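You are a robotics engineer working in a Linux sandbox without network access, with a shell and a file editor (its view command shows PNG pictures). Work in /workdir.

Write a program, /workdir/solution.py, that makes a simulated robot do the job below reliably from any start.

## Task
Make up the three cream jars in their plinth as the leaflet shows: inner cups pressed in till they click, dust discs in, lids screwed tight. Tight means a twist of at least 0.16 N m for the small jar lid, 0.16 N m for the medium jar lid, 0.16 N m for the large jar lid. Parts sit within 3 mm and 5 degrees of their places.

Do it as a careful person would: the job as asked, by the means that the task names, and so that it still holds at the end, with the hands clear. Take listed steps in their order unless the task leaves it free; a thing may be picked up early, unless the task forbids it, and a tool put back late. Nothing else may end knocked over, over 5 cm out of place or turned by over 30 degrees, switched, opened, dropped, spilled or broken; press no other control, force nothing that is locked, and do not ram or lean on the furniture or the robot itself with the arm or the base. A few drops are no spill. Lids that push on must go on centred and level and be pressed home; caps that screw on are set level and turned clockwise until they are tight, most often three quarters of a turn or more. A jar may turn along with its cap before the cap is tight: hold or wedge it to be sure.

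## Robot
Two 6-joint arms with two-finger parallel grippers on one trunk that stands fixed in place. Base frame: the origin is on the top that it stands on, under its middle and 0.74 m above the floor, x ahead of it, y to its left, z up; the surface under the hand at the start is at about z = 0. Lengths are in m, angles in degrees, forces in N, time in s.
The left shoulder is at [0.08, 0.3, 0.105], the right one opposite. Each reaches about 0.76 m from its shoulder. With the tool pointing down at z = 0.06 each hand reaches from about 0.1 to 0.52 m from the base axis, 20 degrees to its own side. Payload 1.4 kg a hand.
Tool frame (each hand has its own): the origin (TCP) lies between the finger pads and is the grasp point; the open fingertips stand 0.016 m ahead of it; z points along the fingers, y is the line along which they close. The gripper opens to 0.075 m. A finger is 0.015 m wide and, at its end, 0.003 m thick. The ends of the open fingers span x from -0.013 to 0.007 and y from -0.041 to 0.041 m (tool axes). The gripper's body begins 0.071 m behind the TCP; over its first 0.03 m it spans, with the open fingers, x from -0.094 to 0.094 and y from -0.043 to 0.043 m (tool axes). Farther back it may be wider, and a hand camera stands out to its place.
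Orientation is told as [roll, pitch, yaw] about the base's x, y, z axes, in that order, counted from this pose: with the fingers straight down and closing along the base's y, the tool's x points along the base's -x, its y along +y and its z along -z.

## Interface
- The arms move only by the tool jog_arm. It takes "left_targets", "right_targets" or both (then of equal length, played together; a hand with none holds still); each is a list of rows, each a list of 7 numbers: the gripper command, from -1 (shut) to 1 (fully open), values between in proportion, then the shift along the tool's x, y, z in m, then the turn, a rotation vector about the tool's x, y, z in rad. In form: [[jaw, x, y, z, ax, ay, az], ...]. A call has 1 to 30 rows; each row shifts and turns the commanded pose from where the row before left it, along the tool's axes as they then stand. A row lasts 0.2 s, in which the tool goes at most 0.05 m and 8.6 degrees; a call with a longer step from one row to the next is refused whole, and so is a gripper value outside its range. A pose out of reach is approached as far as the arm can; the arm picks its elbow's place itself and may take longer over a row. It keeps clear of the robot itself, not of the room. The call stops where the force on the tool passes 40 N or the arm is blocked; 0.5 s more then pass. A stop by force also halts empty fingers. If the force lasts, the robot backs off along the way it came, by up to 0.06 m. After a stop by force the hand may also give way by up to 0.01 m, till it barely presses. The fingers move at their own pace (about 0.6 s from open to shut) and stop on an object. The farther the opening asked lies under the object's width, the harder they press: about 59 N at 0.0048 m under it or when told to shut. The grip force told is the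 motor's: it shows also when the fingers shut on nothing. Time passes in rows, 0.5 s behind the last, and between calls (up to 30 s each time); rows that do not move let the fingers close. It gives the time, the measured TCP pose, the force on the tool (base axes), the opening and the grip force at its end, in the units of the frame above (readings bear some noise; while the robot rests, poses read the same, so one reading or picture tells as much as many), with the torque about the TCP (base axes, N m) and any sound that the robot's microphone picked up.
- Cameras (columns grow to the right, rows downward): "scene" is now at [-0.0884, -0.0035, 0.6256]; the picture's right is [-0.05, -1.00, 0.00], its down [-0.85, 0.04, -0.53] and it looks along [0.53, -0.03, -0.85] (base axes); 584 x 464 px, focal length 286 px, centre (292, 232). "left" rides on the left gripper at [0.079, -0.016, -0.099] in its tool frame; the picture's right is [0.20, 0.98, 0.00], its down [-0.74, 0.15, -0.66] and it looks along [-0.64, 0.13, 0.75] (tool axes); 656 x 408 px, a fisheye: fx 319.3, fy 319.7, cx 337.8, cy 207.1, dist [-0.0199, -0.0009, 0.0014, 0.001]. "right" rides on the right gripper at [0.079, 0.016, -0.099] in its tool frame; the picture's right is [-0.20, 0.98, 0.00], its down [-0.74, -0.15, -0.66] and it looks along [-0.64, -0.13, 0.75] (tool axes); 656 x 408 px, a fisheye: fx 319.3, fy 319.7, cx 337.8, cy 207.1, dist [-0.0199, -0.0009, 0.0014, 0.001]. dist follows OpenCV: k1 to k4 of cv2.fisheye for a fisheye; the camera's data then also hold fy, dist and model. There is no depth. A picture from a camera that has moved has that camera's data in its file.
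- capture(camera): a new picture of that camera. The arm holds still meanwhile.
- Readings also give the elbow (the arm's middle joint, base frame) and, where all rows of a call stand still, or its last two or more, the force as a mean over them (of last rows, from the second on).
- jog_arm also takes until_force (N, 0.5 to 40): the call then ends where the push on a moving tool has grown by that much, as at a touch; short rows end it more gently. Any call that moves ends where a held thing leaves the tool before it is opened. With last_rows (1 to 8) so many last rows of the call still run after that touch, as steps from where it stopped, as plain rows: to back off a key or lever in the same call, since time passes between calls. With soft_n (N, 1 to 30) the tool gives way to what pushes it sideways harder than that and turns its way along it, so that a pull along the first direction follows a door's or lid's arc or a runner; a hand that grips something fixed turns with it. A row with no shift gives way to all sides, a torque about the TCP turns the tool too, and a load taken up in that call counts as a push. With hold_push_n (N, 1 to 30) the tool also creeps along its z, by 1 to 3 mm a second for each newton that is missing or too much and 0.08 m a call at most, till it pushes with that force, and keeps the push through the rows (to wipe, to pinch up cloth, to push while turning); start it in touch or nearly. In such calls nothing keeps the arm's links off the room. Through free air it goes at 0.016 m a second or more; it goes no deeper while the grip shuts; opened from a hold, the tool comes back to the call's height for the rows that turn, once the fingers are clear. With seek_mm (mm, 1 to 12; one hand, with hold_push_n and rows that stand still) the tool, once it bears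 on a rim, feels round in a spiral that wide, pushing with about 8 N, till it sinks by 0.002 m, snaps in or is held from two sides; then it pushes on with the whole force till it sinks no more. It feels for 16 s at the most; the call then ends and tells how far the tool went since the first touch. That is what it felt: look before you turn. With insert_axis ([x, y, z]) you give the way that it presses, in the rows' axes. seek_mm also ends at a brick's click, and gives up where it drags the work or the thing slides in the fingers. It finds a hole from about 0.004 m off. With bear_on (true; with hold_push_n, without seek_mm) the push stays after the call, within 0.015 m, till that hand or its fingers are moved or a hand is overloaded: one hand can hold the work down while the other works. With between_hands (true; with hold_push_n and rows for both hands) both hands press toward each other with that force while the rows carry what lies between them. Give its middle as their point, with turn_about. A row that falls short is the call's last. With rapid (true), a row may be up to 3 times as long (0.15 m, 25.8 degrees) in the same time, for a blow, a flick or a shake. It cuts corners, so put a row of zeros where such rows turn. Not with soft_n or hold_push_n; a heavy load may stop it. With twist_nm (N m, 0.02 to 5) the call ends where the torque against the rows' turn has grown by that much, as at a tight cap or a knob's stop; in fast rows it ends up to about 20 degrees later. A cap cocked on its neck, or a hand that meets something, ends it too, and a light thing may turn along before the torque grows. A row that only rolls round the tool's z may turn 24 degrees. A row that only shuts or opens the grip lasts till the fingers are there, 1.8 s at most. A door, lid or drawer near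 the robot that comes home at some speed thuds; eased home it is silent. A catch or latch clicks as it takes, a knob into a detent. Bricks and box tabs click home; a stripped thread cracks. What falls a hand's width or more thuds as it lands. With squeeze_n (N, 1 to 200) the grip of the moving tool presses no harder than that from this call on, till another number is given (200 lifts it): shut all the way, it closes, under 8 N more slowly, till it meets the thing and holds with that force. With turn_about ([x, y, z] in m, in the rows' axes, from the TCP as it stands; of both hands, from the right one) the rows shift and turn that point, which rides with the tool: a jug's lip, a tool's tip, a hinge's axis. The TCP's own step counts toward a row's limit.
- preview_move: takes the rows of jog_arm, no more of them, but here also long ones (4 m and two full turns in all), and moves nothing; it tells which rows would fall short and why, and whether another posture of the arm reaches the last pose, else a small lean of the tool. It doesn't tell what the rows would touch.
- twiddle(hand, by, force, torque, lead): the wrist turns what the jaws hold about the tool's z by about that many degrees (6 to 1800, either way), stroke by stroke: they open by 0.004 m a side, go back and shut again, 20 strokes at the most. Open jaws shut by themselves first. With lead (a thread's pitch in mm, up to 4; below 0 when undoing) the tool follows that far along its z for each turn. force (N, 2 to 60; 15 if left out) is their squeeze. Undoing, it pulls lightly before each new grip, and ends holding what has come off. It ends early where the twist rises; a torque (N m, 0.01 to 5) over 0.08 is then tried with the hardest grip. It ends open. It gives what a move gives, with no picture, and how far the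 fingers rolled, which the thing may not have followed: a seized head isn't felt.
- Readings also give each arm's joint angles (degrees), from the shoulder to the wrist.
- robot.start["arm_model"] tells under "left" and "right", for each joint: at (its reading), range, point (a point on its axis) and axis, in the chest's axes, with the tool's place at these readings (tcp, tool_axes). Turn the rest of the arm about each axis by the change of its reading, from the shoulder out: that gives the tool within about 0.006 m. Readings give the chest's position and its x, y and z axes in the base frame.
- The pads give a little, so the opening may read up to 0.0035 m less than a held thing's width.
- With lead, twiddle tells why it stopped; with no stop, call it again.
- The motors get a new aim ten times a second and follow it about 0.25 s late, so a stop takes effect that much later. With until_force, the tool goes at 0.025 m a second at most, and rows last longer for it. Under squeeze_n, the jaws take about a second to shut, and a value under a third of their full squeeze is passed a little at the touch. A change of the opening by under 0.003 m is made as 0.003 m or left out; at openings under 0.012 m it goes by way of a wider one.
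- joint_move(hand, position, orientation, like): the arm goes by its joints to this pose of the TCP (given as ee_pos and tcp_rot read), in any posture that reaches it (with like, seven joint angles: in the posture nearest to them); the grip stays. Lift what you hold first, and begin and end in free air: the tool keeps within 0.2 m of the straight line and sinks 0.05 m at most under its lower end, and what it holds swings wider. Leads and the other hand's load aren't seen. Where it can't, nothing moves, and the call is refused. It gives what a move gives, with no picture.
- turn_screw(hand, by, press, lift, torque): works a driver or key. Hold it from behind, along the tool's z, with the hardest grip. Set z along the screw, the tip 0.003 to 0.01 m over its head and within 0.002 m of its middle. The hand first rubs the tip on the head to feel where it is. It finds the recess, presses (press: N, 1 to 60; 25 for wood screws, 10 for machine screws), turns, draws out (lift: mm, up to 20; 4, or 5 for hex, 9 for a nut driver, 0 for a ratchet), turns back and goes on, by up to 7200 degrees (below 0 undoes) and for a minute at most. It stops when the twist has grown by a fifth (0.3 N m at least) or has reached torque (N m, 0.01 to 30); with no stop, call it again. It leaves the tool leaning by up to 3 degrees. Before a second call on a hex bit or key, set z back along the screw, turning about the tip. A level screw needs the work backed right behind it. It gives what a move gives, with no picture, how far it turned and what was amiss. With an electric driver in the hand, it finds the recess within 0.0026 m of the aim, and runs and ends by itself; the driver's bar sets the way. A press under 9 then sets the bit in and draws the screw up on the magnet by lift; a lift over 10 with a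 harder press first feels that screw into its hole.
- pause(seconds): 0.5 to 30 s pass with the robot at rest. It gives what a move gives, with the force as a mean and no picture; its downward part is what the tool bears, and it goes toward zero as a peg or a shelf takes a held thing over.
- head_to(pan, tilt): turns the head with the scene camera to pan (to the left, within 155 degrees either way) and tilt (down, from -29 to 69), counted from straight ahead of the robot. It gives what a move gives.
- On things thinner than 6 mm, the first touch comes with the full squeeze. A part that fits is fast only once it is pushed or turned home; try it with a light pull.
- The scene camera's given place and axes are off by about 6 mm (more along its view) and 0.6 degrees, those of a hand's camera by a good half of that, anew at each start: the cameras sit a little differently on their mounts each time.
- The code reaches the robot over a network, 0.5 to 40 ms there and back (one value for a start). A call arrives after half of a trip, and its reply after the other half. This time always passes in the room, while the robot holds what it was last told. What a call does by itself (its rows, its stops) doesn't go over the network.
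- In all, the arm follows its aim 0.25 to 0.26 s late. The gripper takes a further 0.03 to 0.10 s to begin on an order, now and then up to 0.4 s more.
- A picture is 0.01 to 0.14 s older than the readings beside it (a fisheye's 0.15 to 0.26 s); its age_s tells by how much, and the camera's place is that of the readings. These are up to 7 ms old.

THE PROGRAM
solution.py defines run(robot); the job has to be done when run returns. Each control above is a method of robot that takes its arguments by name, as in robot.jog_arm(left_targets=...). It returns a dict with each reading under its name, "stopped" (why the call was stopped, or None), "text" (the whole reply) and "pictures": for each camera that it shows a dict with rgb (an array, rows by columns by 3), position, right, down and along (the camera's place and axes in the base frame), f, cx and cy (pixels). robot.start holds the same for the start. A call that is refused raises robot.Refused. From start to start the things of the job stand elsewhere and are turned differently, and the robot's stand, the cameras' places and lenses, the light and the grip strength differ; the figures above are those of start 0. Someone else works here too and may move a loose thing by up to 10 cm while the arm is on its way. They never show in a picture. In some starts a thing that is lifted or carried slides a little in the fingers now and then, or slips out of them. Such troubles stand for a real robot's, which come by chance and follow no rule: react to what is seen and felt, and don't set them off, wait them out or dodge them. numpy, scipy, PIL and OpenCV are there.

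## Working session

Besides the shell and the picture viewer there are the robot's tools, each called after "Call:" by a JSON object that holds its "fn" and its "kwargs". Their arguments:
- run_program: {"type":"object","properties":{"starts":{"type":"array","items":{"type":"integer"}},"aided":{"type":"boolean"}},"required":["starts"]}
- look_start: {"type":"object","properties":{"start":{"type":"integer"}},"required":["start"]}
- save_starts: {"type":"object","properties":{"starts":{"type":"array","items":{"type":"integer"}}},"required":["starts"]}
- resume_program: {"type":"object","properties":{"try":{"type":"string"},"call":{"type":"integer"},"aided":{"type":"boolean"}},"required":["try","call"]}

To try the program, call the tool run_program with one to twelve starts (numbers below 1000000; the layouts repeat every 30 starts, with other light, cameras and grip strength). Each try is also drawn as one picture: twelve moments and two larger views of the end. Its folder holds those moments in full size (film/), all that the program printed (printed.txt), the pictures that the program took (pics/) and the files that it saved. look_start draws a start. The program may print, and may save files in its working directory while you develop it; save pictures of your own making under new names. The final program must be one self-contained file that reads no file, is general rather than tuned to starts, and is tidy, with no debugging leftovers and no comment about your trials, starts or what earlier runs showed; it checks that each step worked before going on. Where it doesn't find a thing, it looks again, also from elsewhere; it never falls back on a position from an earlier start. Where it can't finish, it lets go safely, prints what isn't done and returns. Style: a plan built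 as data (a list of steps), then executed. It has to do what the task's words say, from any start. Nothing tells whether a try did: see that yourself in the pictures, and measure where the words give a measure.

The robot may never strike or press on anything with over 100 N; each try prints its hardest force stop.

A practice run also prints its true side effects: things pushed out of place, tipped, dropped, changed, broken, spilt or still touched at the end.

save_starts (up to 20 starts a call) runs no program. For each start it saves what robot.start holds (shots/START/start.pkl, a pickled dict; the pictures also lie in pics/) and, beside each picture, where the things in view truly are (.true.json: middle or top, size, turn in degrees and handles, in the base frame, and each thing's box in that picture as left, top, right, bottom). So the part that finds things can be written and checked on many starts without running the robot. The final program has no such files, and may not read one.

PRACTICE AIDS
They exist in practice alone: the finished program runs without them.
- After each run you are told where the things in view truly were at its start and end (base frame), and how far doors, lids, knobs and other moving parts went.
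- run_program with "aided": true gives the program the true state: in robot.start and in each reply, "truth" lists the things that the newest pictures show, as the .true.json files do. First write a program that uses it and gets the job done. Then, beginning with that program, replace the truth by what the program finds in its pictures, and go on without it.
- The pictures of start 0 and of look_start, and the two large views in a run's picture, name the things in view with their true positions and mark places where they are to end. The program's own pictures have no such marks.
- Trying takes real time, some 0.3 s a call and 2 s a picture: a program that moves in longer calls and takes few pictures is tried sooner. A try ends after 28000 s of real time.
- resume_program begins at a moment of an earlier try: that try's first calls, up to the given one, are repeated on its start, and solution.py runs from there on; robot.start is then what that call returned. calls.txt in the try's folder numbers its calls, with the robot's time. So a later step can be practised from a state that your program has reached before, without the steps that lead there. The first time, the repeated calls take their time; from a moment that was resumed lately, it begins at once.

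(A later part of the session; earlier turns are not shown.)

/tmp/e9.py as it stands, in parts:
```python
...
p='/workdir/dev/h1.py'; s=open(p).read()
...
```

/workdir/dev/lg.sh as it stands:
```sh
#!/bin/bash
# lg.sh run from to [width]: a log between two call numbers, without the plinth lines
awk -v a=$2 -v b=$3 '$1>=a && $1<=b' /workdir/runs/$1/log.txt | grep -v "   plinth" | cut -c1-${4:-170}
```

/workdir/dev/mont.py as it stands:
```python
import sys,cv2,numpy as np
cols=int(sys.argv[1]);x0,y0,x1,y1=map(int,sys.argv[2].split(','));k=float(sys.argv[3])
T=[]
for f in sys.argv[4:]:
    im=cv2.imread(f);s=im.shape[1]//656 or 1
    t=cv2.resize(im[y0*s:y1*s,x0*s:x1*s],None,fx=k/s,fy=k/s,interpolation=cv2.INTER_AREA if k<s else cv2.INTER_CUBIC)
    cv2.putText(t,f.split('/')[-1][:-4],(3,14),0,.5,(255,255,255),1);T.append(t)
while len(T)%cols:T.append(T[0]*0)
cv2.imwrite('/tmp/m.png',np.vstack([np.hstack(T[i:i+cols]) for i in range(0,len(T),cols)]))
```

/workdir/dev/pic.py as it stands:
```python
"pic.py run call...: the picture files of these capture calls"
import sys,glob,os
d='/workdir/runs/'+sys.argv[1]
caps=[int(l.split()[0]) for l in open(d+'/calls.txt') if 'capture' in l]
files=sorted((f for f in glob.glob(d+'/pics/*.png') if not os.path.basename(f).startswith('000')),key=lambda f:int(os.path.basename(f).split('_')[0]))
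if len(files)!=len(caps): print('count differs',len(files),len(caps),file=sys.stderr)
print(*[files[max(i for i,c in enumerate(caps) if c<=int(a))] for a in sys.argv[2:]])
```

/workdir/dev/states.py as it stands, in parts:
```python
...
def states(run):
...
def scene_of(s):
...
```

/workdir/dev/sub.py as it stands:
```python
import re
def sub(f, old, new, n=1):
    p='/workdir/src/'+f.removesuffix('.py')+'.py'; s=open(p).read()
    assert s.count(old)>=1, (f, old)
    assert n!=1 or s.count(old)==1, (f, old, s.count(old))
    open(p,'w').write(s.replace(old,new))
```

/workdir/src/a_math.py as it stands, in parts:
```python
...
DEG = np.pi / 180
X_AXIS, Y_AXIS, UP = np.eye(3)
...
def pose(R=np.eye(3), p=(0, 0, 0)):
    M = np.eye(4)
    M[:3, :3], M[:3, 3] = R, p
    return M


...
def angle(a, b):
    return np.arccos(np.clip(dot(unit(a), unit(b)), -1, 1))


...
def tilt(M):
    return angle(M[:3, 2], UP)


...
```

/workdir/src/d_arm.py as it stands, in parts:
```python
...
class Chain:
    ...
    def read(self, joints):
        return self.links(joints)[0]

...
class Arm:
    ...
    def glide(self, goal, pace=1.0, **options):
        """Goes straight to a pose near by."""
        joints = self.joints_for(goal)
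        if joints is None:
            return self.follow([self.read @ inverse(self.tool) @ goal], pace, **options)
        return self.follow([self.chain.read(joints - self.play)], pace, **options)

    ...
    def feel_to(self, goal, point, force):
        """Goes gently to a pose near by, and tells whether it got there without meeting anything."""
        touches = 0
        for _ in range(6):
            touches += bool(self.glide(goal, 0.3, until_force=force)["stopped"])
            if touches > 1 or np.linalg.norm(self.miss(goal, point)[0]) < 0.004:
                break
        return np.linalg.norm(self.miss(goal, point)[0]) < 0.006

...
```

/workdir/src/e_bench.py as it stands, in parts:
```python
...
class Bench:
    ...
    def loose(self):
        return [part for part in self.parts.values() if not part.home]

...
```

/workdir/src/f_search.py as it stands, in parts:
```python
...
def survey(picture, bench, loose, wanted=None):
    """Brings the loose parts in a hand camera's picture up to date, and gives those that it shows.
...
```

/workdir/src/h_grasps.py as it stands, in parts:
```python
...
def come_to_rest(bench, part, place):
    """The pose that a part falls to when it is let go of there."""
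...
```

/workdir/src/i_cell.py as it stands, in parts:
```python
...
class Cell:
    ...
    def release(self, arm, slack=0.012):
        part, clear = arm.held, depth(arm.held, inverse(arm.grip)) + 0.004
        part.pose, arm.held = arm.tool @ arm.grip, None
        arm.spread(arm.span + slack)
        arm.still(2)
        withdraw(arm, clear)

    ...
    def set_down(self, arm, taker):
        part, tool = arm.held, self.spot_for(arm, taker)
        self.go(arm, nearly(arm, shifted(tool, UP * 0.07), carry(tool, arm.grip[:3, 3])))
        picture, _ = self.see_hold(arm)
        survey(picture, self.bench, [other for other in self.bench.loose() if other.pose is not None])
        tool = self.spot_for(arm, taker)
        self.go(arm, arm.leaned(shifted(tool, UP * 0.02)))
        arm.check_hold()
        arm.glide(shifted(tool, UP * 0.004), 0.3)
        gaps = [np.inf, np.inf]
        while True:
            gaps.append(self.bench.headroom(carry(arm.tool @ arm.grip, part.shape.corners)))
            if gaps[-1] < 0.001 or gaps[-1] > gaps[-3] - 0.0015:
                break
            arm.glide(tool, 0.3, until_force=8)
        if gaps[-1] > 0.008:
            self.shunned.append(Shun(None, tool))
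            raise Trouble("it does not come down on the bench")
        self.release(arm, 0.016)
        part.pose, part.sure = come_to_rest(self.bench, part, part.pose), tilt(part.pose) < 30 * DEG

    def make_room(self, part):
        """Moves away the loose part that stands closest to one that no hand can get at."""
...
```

```bash
cd /workdir; cat src/c_vision.py; sed -n 100,269p src/b_shapes.py
```

```text
from b_shapes import *
# ---------------------------------------------------------------- pictures and edge fitting

EDGE_BIAS = 0.25     # pixels by which an edge is seen toward its bright side
GOLD_BIAS = 0.4      # pixels by which a gold thing looks smaller than it is
EDGE_NOISE = 0.7     # pixels; generous, since neighbouring samples err alike
PAD = 64


def camera_pose(data):
    left, _, right = np.linalg.svd(np.array([data["right"], data["down"], data["along"]]).T)
    return pose(left @ right, data["position"])


class Lens:
    def __init__(self, data):
        self.focal = np.array([data["f"], data.get("fy", data["f"])])
        self.centre = np.array([data["cx"], data["cy"]])
        self.dist = data.get("dist")
        self.size = np.array(data["rgb"].shape[1::-1])

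    def project(self, points):
        if self.dist is None:
            return points[..., :2] / np.maximum(points[..., 2:], 1e-6) * self.focal + self.centre
        off = np.linalg.norm(points[..., :2], axis=-1, keepdims=True) + 1e-12
        theta = np.arctan2(off, points[..., 2:])
        bent = theta * np.polyval([*self.dist[::-1], 1], theta ** 2)
        return points[..., :2] / off * bent * self.focal + self.centre

    def covers(self, pixels, margin=4):
        inside = ((pixels > margin) & (pixels < self.size - 1 - margin)).all(-1)
        if self.dist is None:
            return inside
        return inside & (np.linalg.norm((pixels - self.centre) / self.focal, axis=-1) < 0.98)


@dataclass
class Fit:
    pose: np.ndarray      # in the room
    info: np.ndarray      # inverse covariance of a step in the thing's own axes, by its edges alone
    support: float        # share of the edges in view that the picture bears out
    view: float           # share of the edges facing the camera that are in view
    count: int            # edge samples borne out
    breadth: float = 0.0  # the support across the way that the fewest of these edges run

    @property
    def evidence(self):
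        """Edge samples borne out, less a share of those that are not."""
        return self.count * (1 - 0.6 * (1 - self.support) / max(self.support, 0.01))


def shares(pixels):
    """How much of a contour's length each of its samples stands for."""
    apart = ((pixels[:, None] - pixels) ** 2).sum(2)
    lengths = 1 / np.exp(-apart / (0.004 * apart.max() + 1e-9)).sum(1)
    return lengths / lengths.sum()


class Picture(Lens):
    """A picture with its camera's pose in the room and the things known to stand in the way."""

    def __init__(self, data, camera, blockers=()):
        super().__init__(data)
        self.camera, self.blockers = camera, list(blockers)
        self.rgb = np.float32(data["rgb"])
        self.channels = self.rgb @ CHANNELS.T
        grain = self.channels - cv2.blur(self.channels, (3, 3))
        self.faint = 1.5 + 2.0 * np.median(np.abs(grain[::3, ::3]), axis=(0, 1))
        self.slopes = {}

    def pixels(self, points):
        return self.project(carry(inverse(self.camera), points))

    def hidden(self, points, blockers=(), margin=0.0012):
        found = np.zeros(len(points), bool)
        rays = unit(points - self.camera[:3, 3])
        for shape, place in [*self.blockers, *blockers]:
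            toward = carry(place, shape.middle) - self.camera[:3, 3]
            close = toward @ toward - (rays @ toward) ** 2 < (shape.extent + margin) ** 2
            if close.any():
                back = inverse(place)
                found[close] |= shape.hides(carry(back, points[close]), carry(back, self.camera[:3, 3]), margin)
        return found

    def edges(self, shape, place, blockers=()):
        """A shape's edge samples in view: points, pixels, normals, keys, and their share of all."""
        points, outward, keys, seen = shape.contour(carry(inverse(place), self.camera[:3, 3]))
        points, outward, keys = points[seen], outward[seen], keys[seen]
        there = carry(place, points)
        pixels = self.pixels(there)
        tangents = np.cross(outward @ place[:3, :3].T, there - self.camera[:3, 3])
        along = unit(self.pixels(there + 1e-3 * tangents) - pixels)
        normals = np.c_[-along[:, 1], along[:, 0]]
        normals *= np.sign(dot(normals, self.pixels(carry(place, points + 1e-4 * outward)) - pixels))[:, None]
        keep = self.covers(pixels) & ~self.hidden(there, blockers)
        return points[keep], pixels[keep], normals[keep], keys[keep], keep.sum() / max(len(keep), 1)

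    def measure(self, pixels, normals, keys, reach):
        """How far along each normal the likeliest edge lies, and how clear it is (0 to 1)."""
        steps = np.arange(-reach - 1.5, reach + 1.6, 0.5)
        across = pixels[:, None] + steps[None, :, None] * normals[:, None]
        along = np.c_[-normals[:, 1], normals[:, 0]][:, None]
        left, centre, right = (cv2.remap(self.channels, np.float32(across + k * along), None, cv2.INTER_LINEAR,
                                         borderMode=cv2.BORDER_REPLICATE) / self.faint for k in (-1.2, 0, 1.2))
        profile, steps = (left + centre + right) / 3, steps[1:-1]
        rise, skew = profile[:, :-2] - profile[:, 2:], (left - right)[:, 1:-1] / 2.4
        keyed = np.abs(keys).sum(1, keepdims=True) > 0
        strength = np.where(keyed, dot(rise, keys[:, None]).clip(0), np.linalg.norm(rise * [1, 0.5, 0.5], axis=2))
        peaks = np.zeros_like(strength)
        middle = strength[:, 2:-2]
        peaks[:, 2:-2] = middle * ((middle >= strength[:, 1:-3]) & (middle >= strength[:, 3:-1]))
        best = np.argmax(peaks / (peaks + 4) * np.exp(-0.5 * (steps / reach) ** 2), 1).clip(2, len(steps) - 3)
        rows, beside = np.arange(len(best)), np.arange(-2, 3)
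        weights = (strength[rows[:, None], best[:, None] + beside] - 0.4 * strength[rows, best, None]).clip(1e-9)
        offsets = steps[best] + 0.5 * (weights @ beside) / weights.sum(1)
        offsets += EDGE_BIAS * np.tanh(rise[rows, best, 0] / 3) + GOLD_BIAS * (keys @ GOLD)
        askew = np.linalg.norm(skew[rows, best] * np.where(keyed, np.abs(keys), [1, 0.5, 0.5]), axis=1)
        peak = peaks[rows, best]
        return offsets, ((peak - 0.7) / 1.5).clip(0, 1) * (1.5 - 2 * askew / (peak + 1e-9)).clip(0, 1)

    def fit(self, shape, place, prior, blockers=(), reaches=(4, 3, 2, 1.5)):
        """Moves a shape onto its edges. prior(pose) gives misfits in standard deviations."""
        for reach in reaches:
            points, pixels, normals, keys, view = self.edges(shape, place, blockers)
            if len(points) < 8:
                return Fit(place, np.zeros((6, 6)), 0.0, view, 0)
            offsets, clear = self.measure(pixels, normals, keys, reach)
            moved = self.pixels(carry(place, points + 1e-5 * np.eye(3)[:, None]))
            pull = dot(moved - pixels, normals).T / 1e-5
            slope = np.c_[pull, np.cross(points, pull)]
            misfit = prior(place)
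            bias = np.stack([prior(place @ step_pose(1e-5 * e)) - misfit for e in np.eye(6)], 1) / 1e-5
            step = np.zeros(6)
            for width in (reach, reach / 2, reach / 3, reach / 3):
                weights = clear / (1 + ((offsets - slope @ step) / width) ** 2) / EDGE_NOISE ** 2
                info = slope.T @ (weights[:, None] * slope)
                step = np.linalg.solve(info + bias.T @ bias + np.eye(6),
                                       slope.T @ (weights * offsets) - bias.T @ misfit)
            place = place @ step_pose(step)
            borne = clear * np.exp(-0.5 * ((offsets - slope @ step) / 0.7) ** 2)
        lengths = borne * shares(pixels)
        breadth = abs(np.linalg.eigvalsh(normals.T @ (lengths[:, None] * normals))[0])
        return Fit(place, info, float(lengths.sum()), view, int(borne.sum()), float(breadth))

    def slope(self, blur):
        if blur not in self.slopes:
            soft = cv2.GaussianBlur(self.channels, (0, 0), blur) * blur / self.faint
            planes = [np.pad(np.gradient(soft, axis=a), ((PAD, PAD), (PAD, PAD), (0, 0))) for a in (1, 0)]
            self.slopes[blur] = [np.ascontiguousarray(p.transpose(2, 0, 1), np.float32) for p in planes]
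        return self.slopes[blur]

    def search(self, shape, places, reach, blockers=(), keep=3):
        """Slides each guess across the picture by up to reach (m); gives the best few poses."""
        found = []
        for place in places:
            _, pixels, normals, keys, _ = self.edges(shape, place, blockers)
            if len(pixels) < 8:
                continue
            sight = place[:3, 3] - self.camera[:3, 3]
            span = int(min(PAD - 2, reach * self.focal[0] / np.linalg.norm(sight) + 1))
            stride = 1 if span < 10 else 2
            slope_x, slope_y = self.slope(0.8 * stride)
            shifts = np.mgrid[-span:span + 1:stride, -span:span + 1:stride].reshape(2, -1).T
            column, row = (np.round(pixels).astype(int) + PAD).T
            index = np.ravel_multi_index((np.abs(keys).argmax(1), row, column), slope_x.shape)
            index = index[:, None] + shifts @ [1, slope_x.shape[2]]
            x, y, nx, ny = slope_x.take(index), slope_y.take(index), *np.float32(normals.T[:, :, None])
            sign = np.float32(keys.sum(1, keepdims=True))
            rise = -(x * nx + y * ny)
            rise = (np.where(sign == 0, np.abs(rise), rise * sign) - np.abs(x * ny - y * nx)).clip(0)
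            scores = (rise / (rise + 1.5)).sum(0) / (len(pixels) + 10)
            side = unit(np.cross(sight, self.camera[:3, 1]))
            ways = np.array([side, unit(np.cross(sight, side))])
            rates = (self.pixels(place[:3, 3] + 1e-4 * ways) - self.pixels(place[:3, 3])) / 1e-4
            found.append((scores.max(), shifted(place, np.linalg.solve(rates.T, shifts[scores.argmax()]) @ ways)))
        return [place for _, place in sorted(found, key=lambda item: -item[0])[:keep]]

    def find(self, shape, places, reach, prior, blockers=(), keep=3):
        fits = [self.fit(shape, place, prior(place), blockers)
                for place in self.search(shape, places, reach, blockers, keep)]
        return max(fits, key=lambda fit: fit.evidence, default=Fit(places[0], np.zeros((6, 6)), 0.0, 0.0, 0))


def near(place, shift, turn):
    """A prior: about this pose, within shift (m) and turn (rad) along its own axes."""
    back, spread = inverse(place), np.r_[np.broadcast_to(shift, 3), np.broadcast_to(turn, 3)]
    return lambda other: pose_step(back @ other) / spread
    """The same as circle, for a rectangle."""
    rows = []
    for (out, along), sign in itertools.product(((0, 1), (1, 0)), (1, -1)):
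        normal, span = sign * np.eye(3)[out], np.eye(3)[along] * half[along]
        centre = np.array(middle) + normal * half[out]
        rows.append(line(centre - span, centre + span, face, wall * normal, outline, crease, fillet,
                         counts[along]))
    return np.vstack(rows)


def posts(half, low, high, outline, crease=UNSEEN, fillet=0.0, count=8):
    """The four upright edges of a block."""
    return np.vstack([line((a * half[0], b * half[1], low), (a * half[0], b * half[1], high),
                           a * X_AXIS, b * Y_AXIS, outline, crease, fillet, count)
                      for a, b in itertools.product((1, -1), repeat=2)])


class Shape:
    """A thing's solids, its edges and its round walls (radius, low, high, colour key)."""

    def __init__(self, solids, edges, walls=()):
        self.solids, self.edges, self.walls = solids, np.vstack(edges), walls
        self.corners = np.vstack([solid.corners() for solid in solids])
        self.middle = (self.corners.min(0) + self.corners.max(0)) / 2
        self.extent = np.linalg.norm(self.corners - self.middle, axis=1).max()

    def gap(self, points):
        return np.min([solid.gap(points) for solid in self.solids], axis=0)

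    def hides(self, points, eye, margin):
        return np.any([solid.cuts(points, eye, margin) for solid in self.solids], axis=0)

    def contour(self, eye):
        """Edge points, their outward directions, colour keys and visibility, as seen from eye."""
        rows = [self.edges]
        for (radius, low, high, key), side in itertools.product(self.walls, (1, -1)):
            spread = np.arccos(min(1.0, radius / (np.hypot(*eye[:2]) + 1e-9)))
            radial = heading(np.arctan2(eye[1], eye[0]) + side * spread)
            toward = side * np.cross(radial, UP)
            rows.append(line(radius * radial + UP * low, radius * radial + UP * high,
                             radial + toward, radial - toward, key, count=8))
        rows = np.vstack(rows)
        points, tangents, face, other, outline, crease = np.split(rows[:, :18], 6, axis=1)
        sight = unit(eye - points)
        facing = np.c_[dot(face, sight), dot(other, sight)]
        both = facing.min(1) > 0
        outward = unit(np.cross(tangents, sight))
        outward *= np.sign(dot(outward, np.where(both[:, None], other - face, other + face)))[:, None]
        keys = np.where(both[:, None], crease, outline)
        points = points + outward * rows[:, 18:]
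        seen = (facing.max(1) > 0.03) & ~np.isnan(keys[:, 0]) & ~self.hides(points, eye, -0.0003)
        return points, outward, np.nan_to_num(keys), seen


class Group:
    """Shapes at fixed places to one another, to be fitted as one."""

    def __init__(self, members):
        self.members = members

    def contour(self, eye):
        contours = []
        for shape, place in self.members:
            points, outward, keys, seen = shape.contour(carry(inverse(place), eye))
            points = carry(place, points)
            for other, there in self.members:
                if other is not shape:
                    seen[seen] = ~other.hides(carry(inverse(there), points[seen]), carry(inverse(there), eye), 0.0005)
            contours.append((points, outward @ place[:3, :3].T, keys, seen))
        return [np.concatenate(column) for column in zip(*contours)]


def jar_shape(half, height):
    shoulder, neck, bore, fillet = height - 0.0088, half - 0.0037, half - 0.007, 0.0015
    core = (half - fillet, half - fillet)
    edges = [square((0, 0, shoulder - fillet), core, UP, 1, PINK, fillet=fillet),
             square((0, 0, fillet), core, -UP, 1, PINK, fillet=fillet),
             posts(core, fillet, shoulder - fillet, PINK, fillet=fillet),
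             circle(neck, height, UP, 1, PINK), circle(bore, height, UP, -1, LIGHT, LIGHT)]
    solids = [block(half - fillet / 2, half - fillet / 2, fillet / 2, shoulder - fillet / 2),
              Ring(bore, neck, shoulder - fillet, height)]
    return Shape(solids, edges)


def cup_shape(half, height):
    flange, body, bore, lip, foot = half - 0.0046, half - 0.0071, half - 0.009, 0.0015, 0.0025
    edges = [circle(flange, height, UP, 1, ANY, ANY), circle(bore, height, UP, -1, LIGHT, LIGHT),
             circle(body - foot, foot, -UP, 1, ANY, ANY, fillet=foot)]
    solids = [Ring(bore, body, foot, height - lip), Ring(bore, flange, height - lip, height),
              Ring(0, body - foot, 0, foot)]
    return Shape(solids, edges, [(body, foot, height - lip, ANY)])


def disc_shape(half, height):
    radius, plug, deck, plate, tab = half - 0.00475, half - 0.0105, 0.0077, 0.0015, (0.00855, 0.00125)
    edges = [circle(radius, deck, UP, 1, LIGHT, LIGHT, count=72),
             square((0, 0, height), tab, UP, 1, ANY, ANY, counts=(8, 1)),
             square((0, 0, deck), tab, -UP, 1, ANY, counts=(8, 1)),
             posts(tab, deck, height, ANY, count=3),
             underside(radius, deck - plate, LIGHT), underside(plug, 0, ANY)]
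    solids = [Ring(0, plug, 0, deck - plate), Ring(0, radius, deck - plate, deck), block(*tab, deck, height)]
    return Shape(solids, edges)


def lid_shape(half, height):
    bore, ceiling = half - 0.0035, height - 0.0025
    edges = [circle(half, height - 0.0003, UP, 1, GOLD, ANY), circle(half, 0, -UP, 1, GOLD - 0.4 * PINK, ANY),
             circle(bore, 0, -UP, -1, ANY, ANY), circle(bore, ceiling, -UP, -1, UNSEEN, ANY, count=28)]
    solids = [Ring(bore, half, 0, height), Ring(0, half, ceiling, height)]
    return Shape(solids, edges, [(half, 0, height, GOLD)])


# A finger's sections from its tip back: z, near x, far x, inner and outer y beyond the half opening.
FINGER = np.array([[15.5, 6.8, -5.0, 0.15, 2.75], [-11.3, 6.8, -28.2, 0.9, 7.5], [-44, 7, -58, 3.1, 21.1]]) / 1000
TIP = FINGER[0, 0]
BITE = 0.006         # how far behind the tips the fingers bear on a part


@functools.cache
def hand_shape(opening):
    solids, edges = [box((-0.09, 0.012), (-0.06, 0.06), (-0.1, -0.066))], []
    for side in (1, -1):
        rings = np.array([[(x, side * (opening / 2 + y), z)
                           for x, y in ((close, inner), (close, outer), (far, outer), (far, inner))]
                          for z, close, far, inner, outer in FINGER])
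        solids.append(Hull(np.vstack([rings[2], rings[2] + (0, side * 0.003, -0.025)])))
        for level, (end, root) in enumerate(zip(rings, rings[1:])):
            across, along = end + root - np.roll(end + root, 1, 0), end - root + np.roll(end - root, 1, 0)
            faces = side * unit(np.cross(across, along))
            solids.append(Hull(np.vstack([end, root])))
            edges += [line(end[k], root[k], faces[k], faces[(k + 1) % 4], DARK, count=12) for k in (0, 1, 3)]
            if level == 0:
                edges += [line(end[k - 1], end[k], UP, faces[k], DARK, count=3) for k in (0, 1)]
    return Shape(solids, edges)


# The plinth's frame lies in the middle of its top.
PLINTH_HALF, PLINTH_TOP, POCKET_DEPTH = (0.044, 0.128), 0.032, 0.0092
POCKETS = [(0.005, 0.084, 0.0217), (0.005, 0.008, 0.0257), (0.005, -0.076, 0.0297)]
BOARD_HALF, BOARD_TOP, BOARD_SHIFT = (0.14, 0.335), 0.008, 0.002


def plinth_shape():
    """A floor's edge is hollow, so its key is the other way round."""
    wide, long = PLINTH_HALF
    edges = [square((0, 0, 0), PLINTH_HALF, UP, 1, DARK, LIGHT, counts=(10, 30))]
    spans, done = [], long
    for x, y, half in POCKETS:
        edges += [square((x, y, 0), (half, half), UP, -1, DARK, LIGHT),
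                  square((x, y, -POCKET_DEPTH), (half, half), UP, -1, UNSEEN, DARK)]
        spans += [((-wide, wide), (y + half, done)), ((-wide, x - half), (y - half, y + half)),
                  ((x + half, wide), (y - half, y + half))]
        done = y - half
    spans.append(((-wide, wide), (-long, done)))
    heights = (BOARD_TOP - PLINTH_TOP, 0)
    return Shape([box(xs, ys, heights) for xs, ys in spans], edges)


def leaflet_shape(half, margin):
    """The leaflet leans back from the middle of its foot."""
    back, high = 0.153, 0.265
    face = unit([-high, 0, back])
    edges = [line((back, -half, high), (back, half, high), face, X_AXIS, LIGHT, count=24)]
    edges += [line((0, y, 0), (back, y, high), face, X_AXIS + y * Y_AXIS / 20, LIGHT, count=20) for y in (-half, half)]
    section = ((-margin, 0), (back - margin, high + margin), (back + 0.04, high + margin), (back + 0.04, 0))
    return Shape([Hull([(x, side * (half + margin), z) for x, z in section for side in (1, -1)])], edges)


PLINTH = plinth_shape()
LEAFLET_HALF, LEAFLET_NEAR = 0.21, (0.168, 0.03, 0)      # about where it stands from the board's middle
```

```bash
cd /workdir; bash dev/lg.sh 030_start5 1060 1156 210; python3 dev/mont.py 3 150,40,520,380 1.2 $(python3 dev/pic.py 030_start5 1074 1092 1103 1110 1123 1146)
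```

```text
1065 1311    ! jog_arm stopped in row 4 (left hand): the force on the tool changed by as much as w [] {'until_force': 10}
1066 1312    ! jog_arm stopped in row 2 (left hand): the force on the tool changed by as much as w [] {'until_force': 10}
1068 1314   take TROUBLE the fingers met something on the way down
1070 1316   choose large jar lid [ 378.1 -227.2   36.3] t91 ['right', 'left'] ('right', 'pitch 52', 0.075)
1076 1330   survey ['llid'] none []
1076 1330   choose large jar lid [ 375.4 -225.8   39. ] t91 ['right', 'left'] ('right', 'pitch 52', 0.075)
1080 1333   poise True large jar lid [ 377.8 -228.    37.8] t90 s0.48/46  TRUE [ 380. -225.   37.] t90 y44.0 [-0.003, 0.077]
1088 1342   shut r p[ 372.9 -221.3   44.6] ff32.8 q6 -65 room 49 F[0.58, 0.67, -0.18] M0.02 w56.5
1092 1345   grip True s0.54/42 [-12.3  -0.6  18.6] [44.3  0.9] w56.5
1095 1348    ! jog_arm  ['heard: thud'] {}
1095 1348 DROPPED large jar lid [ 372.2 -221.5  139.1]
1096 1349   lose TROUBLE it slipped out of the fingers
1096 1349   travel TROUBLE it slipped out of the fingers
1096 1349   set_down TROUBLE it slipped out of the fingers
1103 1360   survey ['llid'] none []
1103 1360   choose large jar lid [ 376.8 -227.6   37.5] t89 ['right', 'left'] ('right', 'pitch 52', 0.075)
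1106 1365   survey ['llid'] none []
1106 1365   choose large jar lid [ 375.  -227.    38.7] t91 ['right', 'left'] ('right', 'pitch 58', 0.075)
1110 1368   poise True large jar lid [ 373.9 -225.6   38.9] t91 s0.58/50  TRUE [ 380. -225.   37.] t90 y46.0 [-0.003, 0.077]
1120 1379   shut r p[ 378.4 -231.9   48.1] ff32.4 q6 -28 room 14 F[1.82, -0.63, -0.14] M-0.01 w57.1
1123 1381   grip True s0.64/33 [11.8  0.3 16.5] [-48.2   0.2] w57.1
1128 1388   grip True s0.72/37 [11.8 -0.3 17.4] [-48.8  -0.1] w57.1
1128 1388   survey [] none []
1137 1397   released r p[ 197.5 -164.7   87.6] ff0.0 q6 -55 room 17 F[0.6, -0.8, -1.6] M0.03 w74.0
1137 1397   set down r p[ 197.5 -164.7   87.6] ff0.0 q6 -55 room 17 F[0.6, -0.8, -1.6] M0.03 w74.0
1137 1397   choose large jar lid [ 240.2 -164.4   20.5] t0 ['right', 'left'] ('right', 'pitch 0', 0.075)
1142 1402   survey ['llid'] none []
1142 1402   choose large jar lid [ 236.  -164.1   23.8] t1 ['right', 'left'] ('right', 'pitch 0', 0.075)
1146 1405   poise True large jar lid [ 235.9 -164.    23.3] t1 s0.54/48  TRUE [ 240. -164.   21.] t180 y109.0 [0.008, 0.033]
1152 1412   shut r p[ 236.  -163.5   35. ] ff34.4 q6 -6 room 19 F[-1.39, -0.85, 0.02] M0.0 w56.3
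1156 1414   grip True s0.55/39 [ 0.4 -0.1 23.9] [-1.3 -1.3] w56.3
```

View /tmp/m.png

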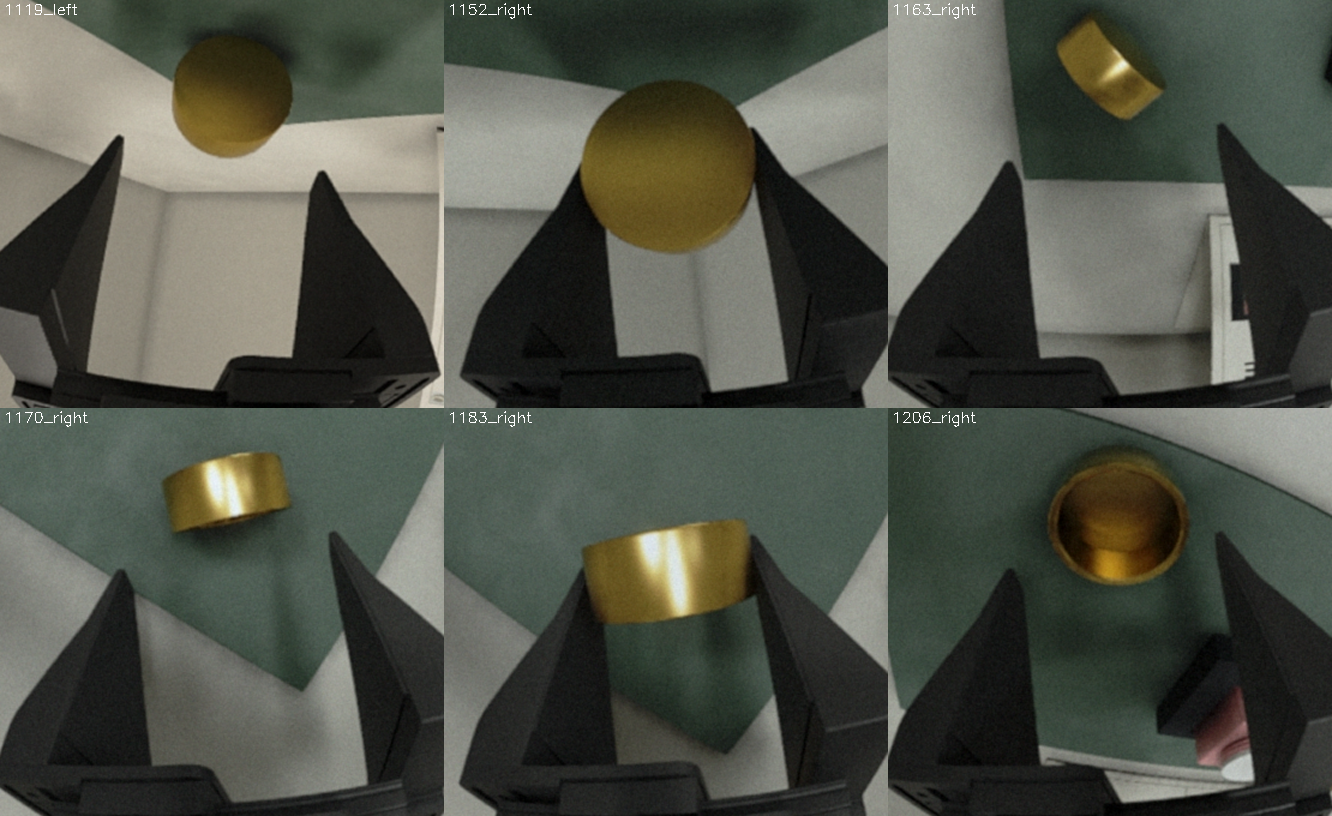

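```bash
cd /workdir; cat > /tmp/e.py <<'EOF'
exec(open('/workdir/dev/sub.py').read())
sub('i_cell', '''        self.release(arm, 0.016)
        part.pose, part.sure = come_to_rest(self.bench, part, part.pose), tilt(part.pose) < 30 * DEG
''', '''        self.release(arm, 0.016)
        part.pose = come_to_rest(self.bench, part, part.pose)
        part.sure = taker is not arm and angle(arm.grip[:3, 2], -UP) < 15 * DEG
''')
sub('d_arm', 'self.glide(goal, 0.3, until_force=force)', 'self.glide(goal, 0.1, until_force=force)')
EOF
python3 /tmp/e.py
cat > /tmp/t.py <<'EOF'
exec(open('/workdir/dev/states.py').read())
for s in states('030_start5'):
    if s['n'] in (1142,1146,1103,1106,1110):
        b,pic=scene_of(s); p=b.parts['lid',2]; p.sure=False
        t=time.time(); r=survey(pic,b,b.loose(),p)
        print(s['n'],[q.name for q in r], p.pose is not None and (p.middle*1e3, tilt(p.pose)/DEG, p.pose[:3,2]), time.time()-t)
EOF
python3 /tmp/t.py; cat dev/v9.py; cat dev/h1.py
```

```text
1103 ['large jar lid'] (array([ 376.8, -227.6,   37.5]), np.float64(88.65715385291169), array([ 0.7, -0.7,  0. ])) 1.4829277992248535
1106 ['large jar lid'] (array([ 374.9, -226.7,   39.4]), np.float64(91.26528533392215), array([-0.7,  0.7, -0. ])) 1.3919284343719482
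1110 ['large jar lid'] (array([ 373.8, -225.5,   38.8]), np.float64(89.8529536015693), array([-0.7,  0.7,  0. ])) 1.4251961708068848
1142 ['large jar lid'] (array([ 236. , -164.1,   22.9]), np.float64(178.39875265368198), array([ 0.,  0., -1.])) 1.4530165195465088
1146 ['large jar lid'] (array([ 236.6, -164. ,   21.4]), np.float64(178.1706496673044), array([ 0., -0., -1.])) 1.5364351272583008
"v9.py BATCH: sight_seated on pictures with and without the part"
exec(open('/workdir/dev/states.py').read())
from multiprocessing import Pool
import collections,types,f_search
ORDER=list(SHAPES)
def run(r):
    out=[]
    for s in states(os.path.basename(r))[::int(sys.argv[2]) if len(sys.argv)>2 else 1]:
        if s['side']=='scene' or s['held']: continue
        b,pic=scene_of(s)
        for size in range(3):
            n=sum(b.parts[k,size].home for k in ORDER); seat=b.seat(b.parts['jar',size])[:3,3]+UP*.04
            if not pic.covers(pic.pixels(seat),60) or np.linalg.norm(seat-pic.camera[:3,3])>0.27 or pic.hidden(seat[None],(),0.02)[0]: continue
            for i,there in ((n-1,True),(n,False)):
                if not 0<=i<4: continue
                b,pic=scene_of(s); p=b.parts[ORDER[i],size]
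                if not there:
                    if p.name in s['truth'] and np.linalg.norm((true_at(s,p.name)-seat)[:2])<0.03: continue
                    p.pose=None
                p.home=False; j_steps.snap=lambda a,b:pic; th=[]
                j_steps.shows_through=lambda *a:(th.append(f_search.shows_through(*a)),th[-1])[1]
                out.append((p.kind,there,bool(sits_right(types.SimpleNamespace(bench=b),None,p)),bool(th and th[0]),s['run'][4:],s['n']))
            b,pic=scene_of(s)
    return out
if __name__=='__main__':
    with Pool(2) as P: R=sum(P.map(run,sorted(glob.glob(f'/workdir/runs/{sys.argv[1]}_*')),1),[])
    for k,v in sorted(collections.Counter(r[:4] for r in R).items()): print('%s there %s accepted %s through %s'%k,v,[r[4:] for r in R if r[:4]==k][:8] if k[1]!=k[2] else '')
"plans every part's way to its seat from the true places; 'fall' makes parts lie at random"
import sys,pickle,json,time;sys.path.insert(0,'/workdir/src')
from j_steps import *
np.set_printoptions(precision=0,suppress=True)
class Rb: Refused=KeyError
def setup(s,SH=np.zeros(3)):
    rb=Rb(); rb.start=pickle.load(open(f'/workdir/shots/{s}/start.pkl','rb'))
    th={}
    for c in ('left','right','scene'): th.update({t['name']:t for t in json.load(open(f'/workdir/shots/{s}/pics/000_{c}.true.json'))['things']})
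    cell=Cell(rb); b=cell.bench
    b.lay_out(pose(p=(*th['jar plinth']['centre'][:2]+SH[:2],PLINTH_TOP)))
    d=rb.start['pictures']['scene']; find_leaflet(Picture(d,camera_pose(d)),b)
    cell.note=""
    for p in b.parts.values():
        t=th.get(p.name)
        if not t: continue
        c=np.array(t['centre'])+SH; o=b.off_board(c); ax=int(o.argmax()); out=np.eye(3)[ax]*np.sign(carry(inverse(b.board),c)[ax])
        p.pose=landed(b,p,rot(np.cross(UP,out)*t['tilt']*DEG)@rot(UP*t['yaw']*DEG),c); p.sure=True
    return cell
def plan(cell,p):
    b=cell.bench; seaters=cell.seaters(p); way=[]; fav=None
    for _ in range(6):
        g=cell.choose(p,seaters,fav)
        if g is None: return way+['NO GRASP t%.0f %s'%(tilt(p.pose)/DEG,p.middle*1e3)]
        a=g.arm; way.append('%s%.0f'%(a.side[0],angle(g.hold[:3,2],-UP)/DEG))
        if lookout(a,p.middle,yaw_of(p.pose@g.hold)) is None: way.append('NO LOOKOUT')
        a.joints=a.joints_for(p.pose@g.hold); a.held,a.grip,a.span,p.pose=p,inverse(g.settled),g.span,None
        if a in seaters and g.direct: a.held=None; return way
        fav=None if a in seaters else seaters[0]
        try: tool=cell.spot_for(a,a if a in seaters else seaters[0])
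        except Trouble: a.held=None; return way+['NO SPOT']
        up=nearly(a,shifted(tool,UP*.07),carry(tool,a.grip[:3,3]))
        if up is None or aloft(a,up) is None: way.append('NO ALOFT')
        place=tool@a.grip; a.held=None; t=tilt(place)/DEG; z=place[:3,2]
        way.append('>%.0f'%t); p.pose=come_to_rest(b,p,place)
    return way+['ENDLESS']
rng=np.random.default_rng(int(sys.argv[2])); fall=len(sys.argv)>3
for s in range(int(sys.argv[1]),30,2):
    cell=setup(s,rng.normal(0,.006,3)*[1,1,0]); b=cell.bench; out=[]; t0=time.time()
    for kind,sizes,_ in LEAFLET_STEPS:
        for size in sizes:
            p=b.parts[kind,size]; cell.shunned.clear()
            if p.pose is not None:
                if fall and rng.random()<.3:
                    ax=heading(rng.uniform(0,7)); t=155 if kind=='disc' else rng.choice([90,180])
                    p.pose=landed(b,p,rot(ax*t*DEG)@rot(UP*bearing(ax)),p.middle); w=[f'[{t}]']+plan(cell,p)
                else: w=[] if fall else plan(cell,p)
                if len(w)>(3 if not fall else 6) or any(x[0] in 'NE' for x in w): out.append(p.name[0]+kind+' '+' '.join(w))
            p.pose=b.seat(p); p.home=True
    print(s,'%.0fs'%(time.time()-t0),'' if fall else cell.note,'; '.join(out),flush=True)
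```

```bash
cd /workdir; cp -r src bak/src_09; python3 build.py dev; python3 -c "import ast;ast.parse(open('solution.py').read())"; wc -l solution.py; cat build.py
```

```text
2416 lines
2416 solution.py
"build.py [dev]: joins src/*.py into solution.py; dev appends the tracing wrapper"
import sys,glob,re
parts=[re.sub(r'^from [a-z]_\w+ import \*\n','\n',open(f).read()).strip('\n') for f in sorted(glob.glob('/workdir/src/?_*.py'))]
text='\n\n\n'.join(parts)+'\n'
if len(sys.argv)>1: text+='\n\n'+open('/workdir/dev/trace.py').read()
open('/workdir/solution.py','w').write(text);compile(text,'solution.py','exec');print(text.count('\n'),'lines')
```

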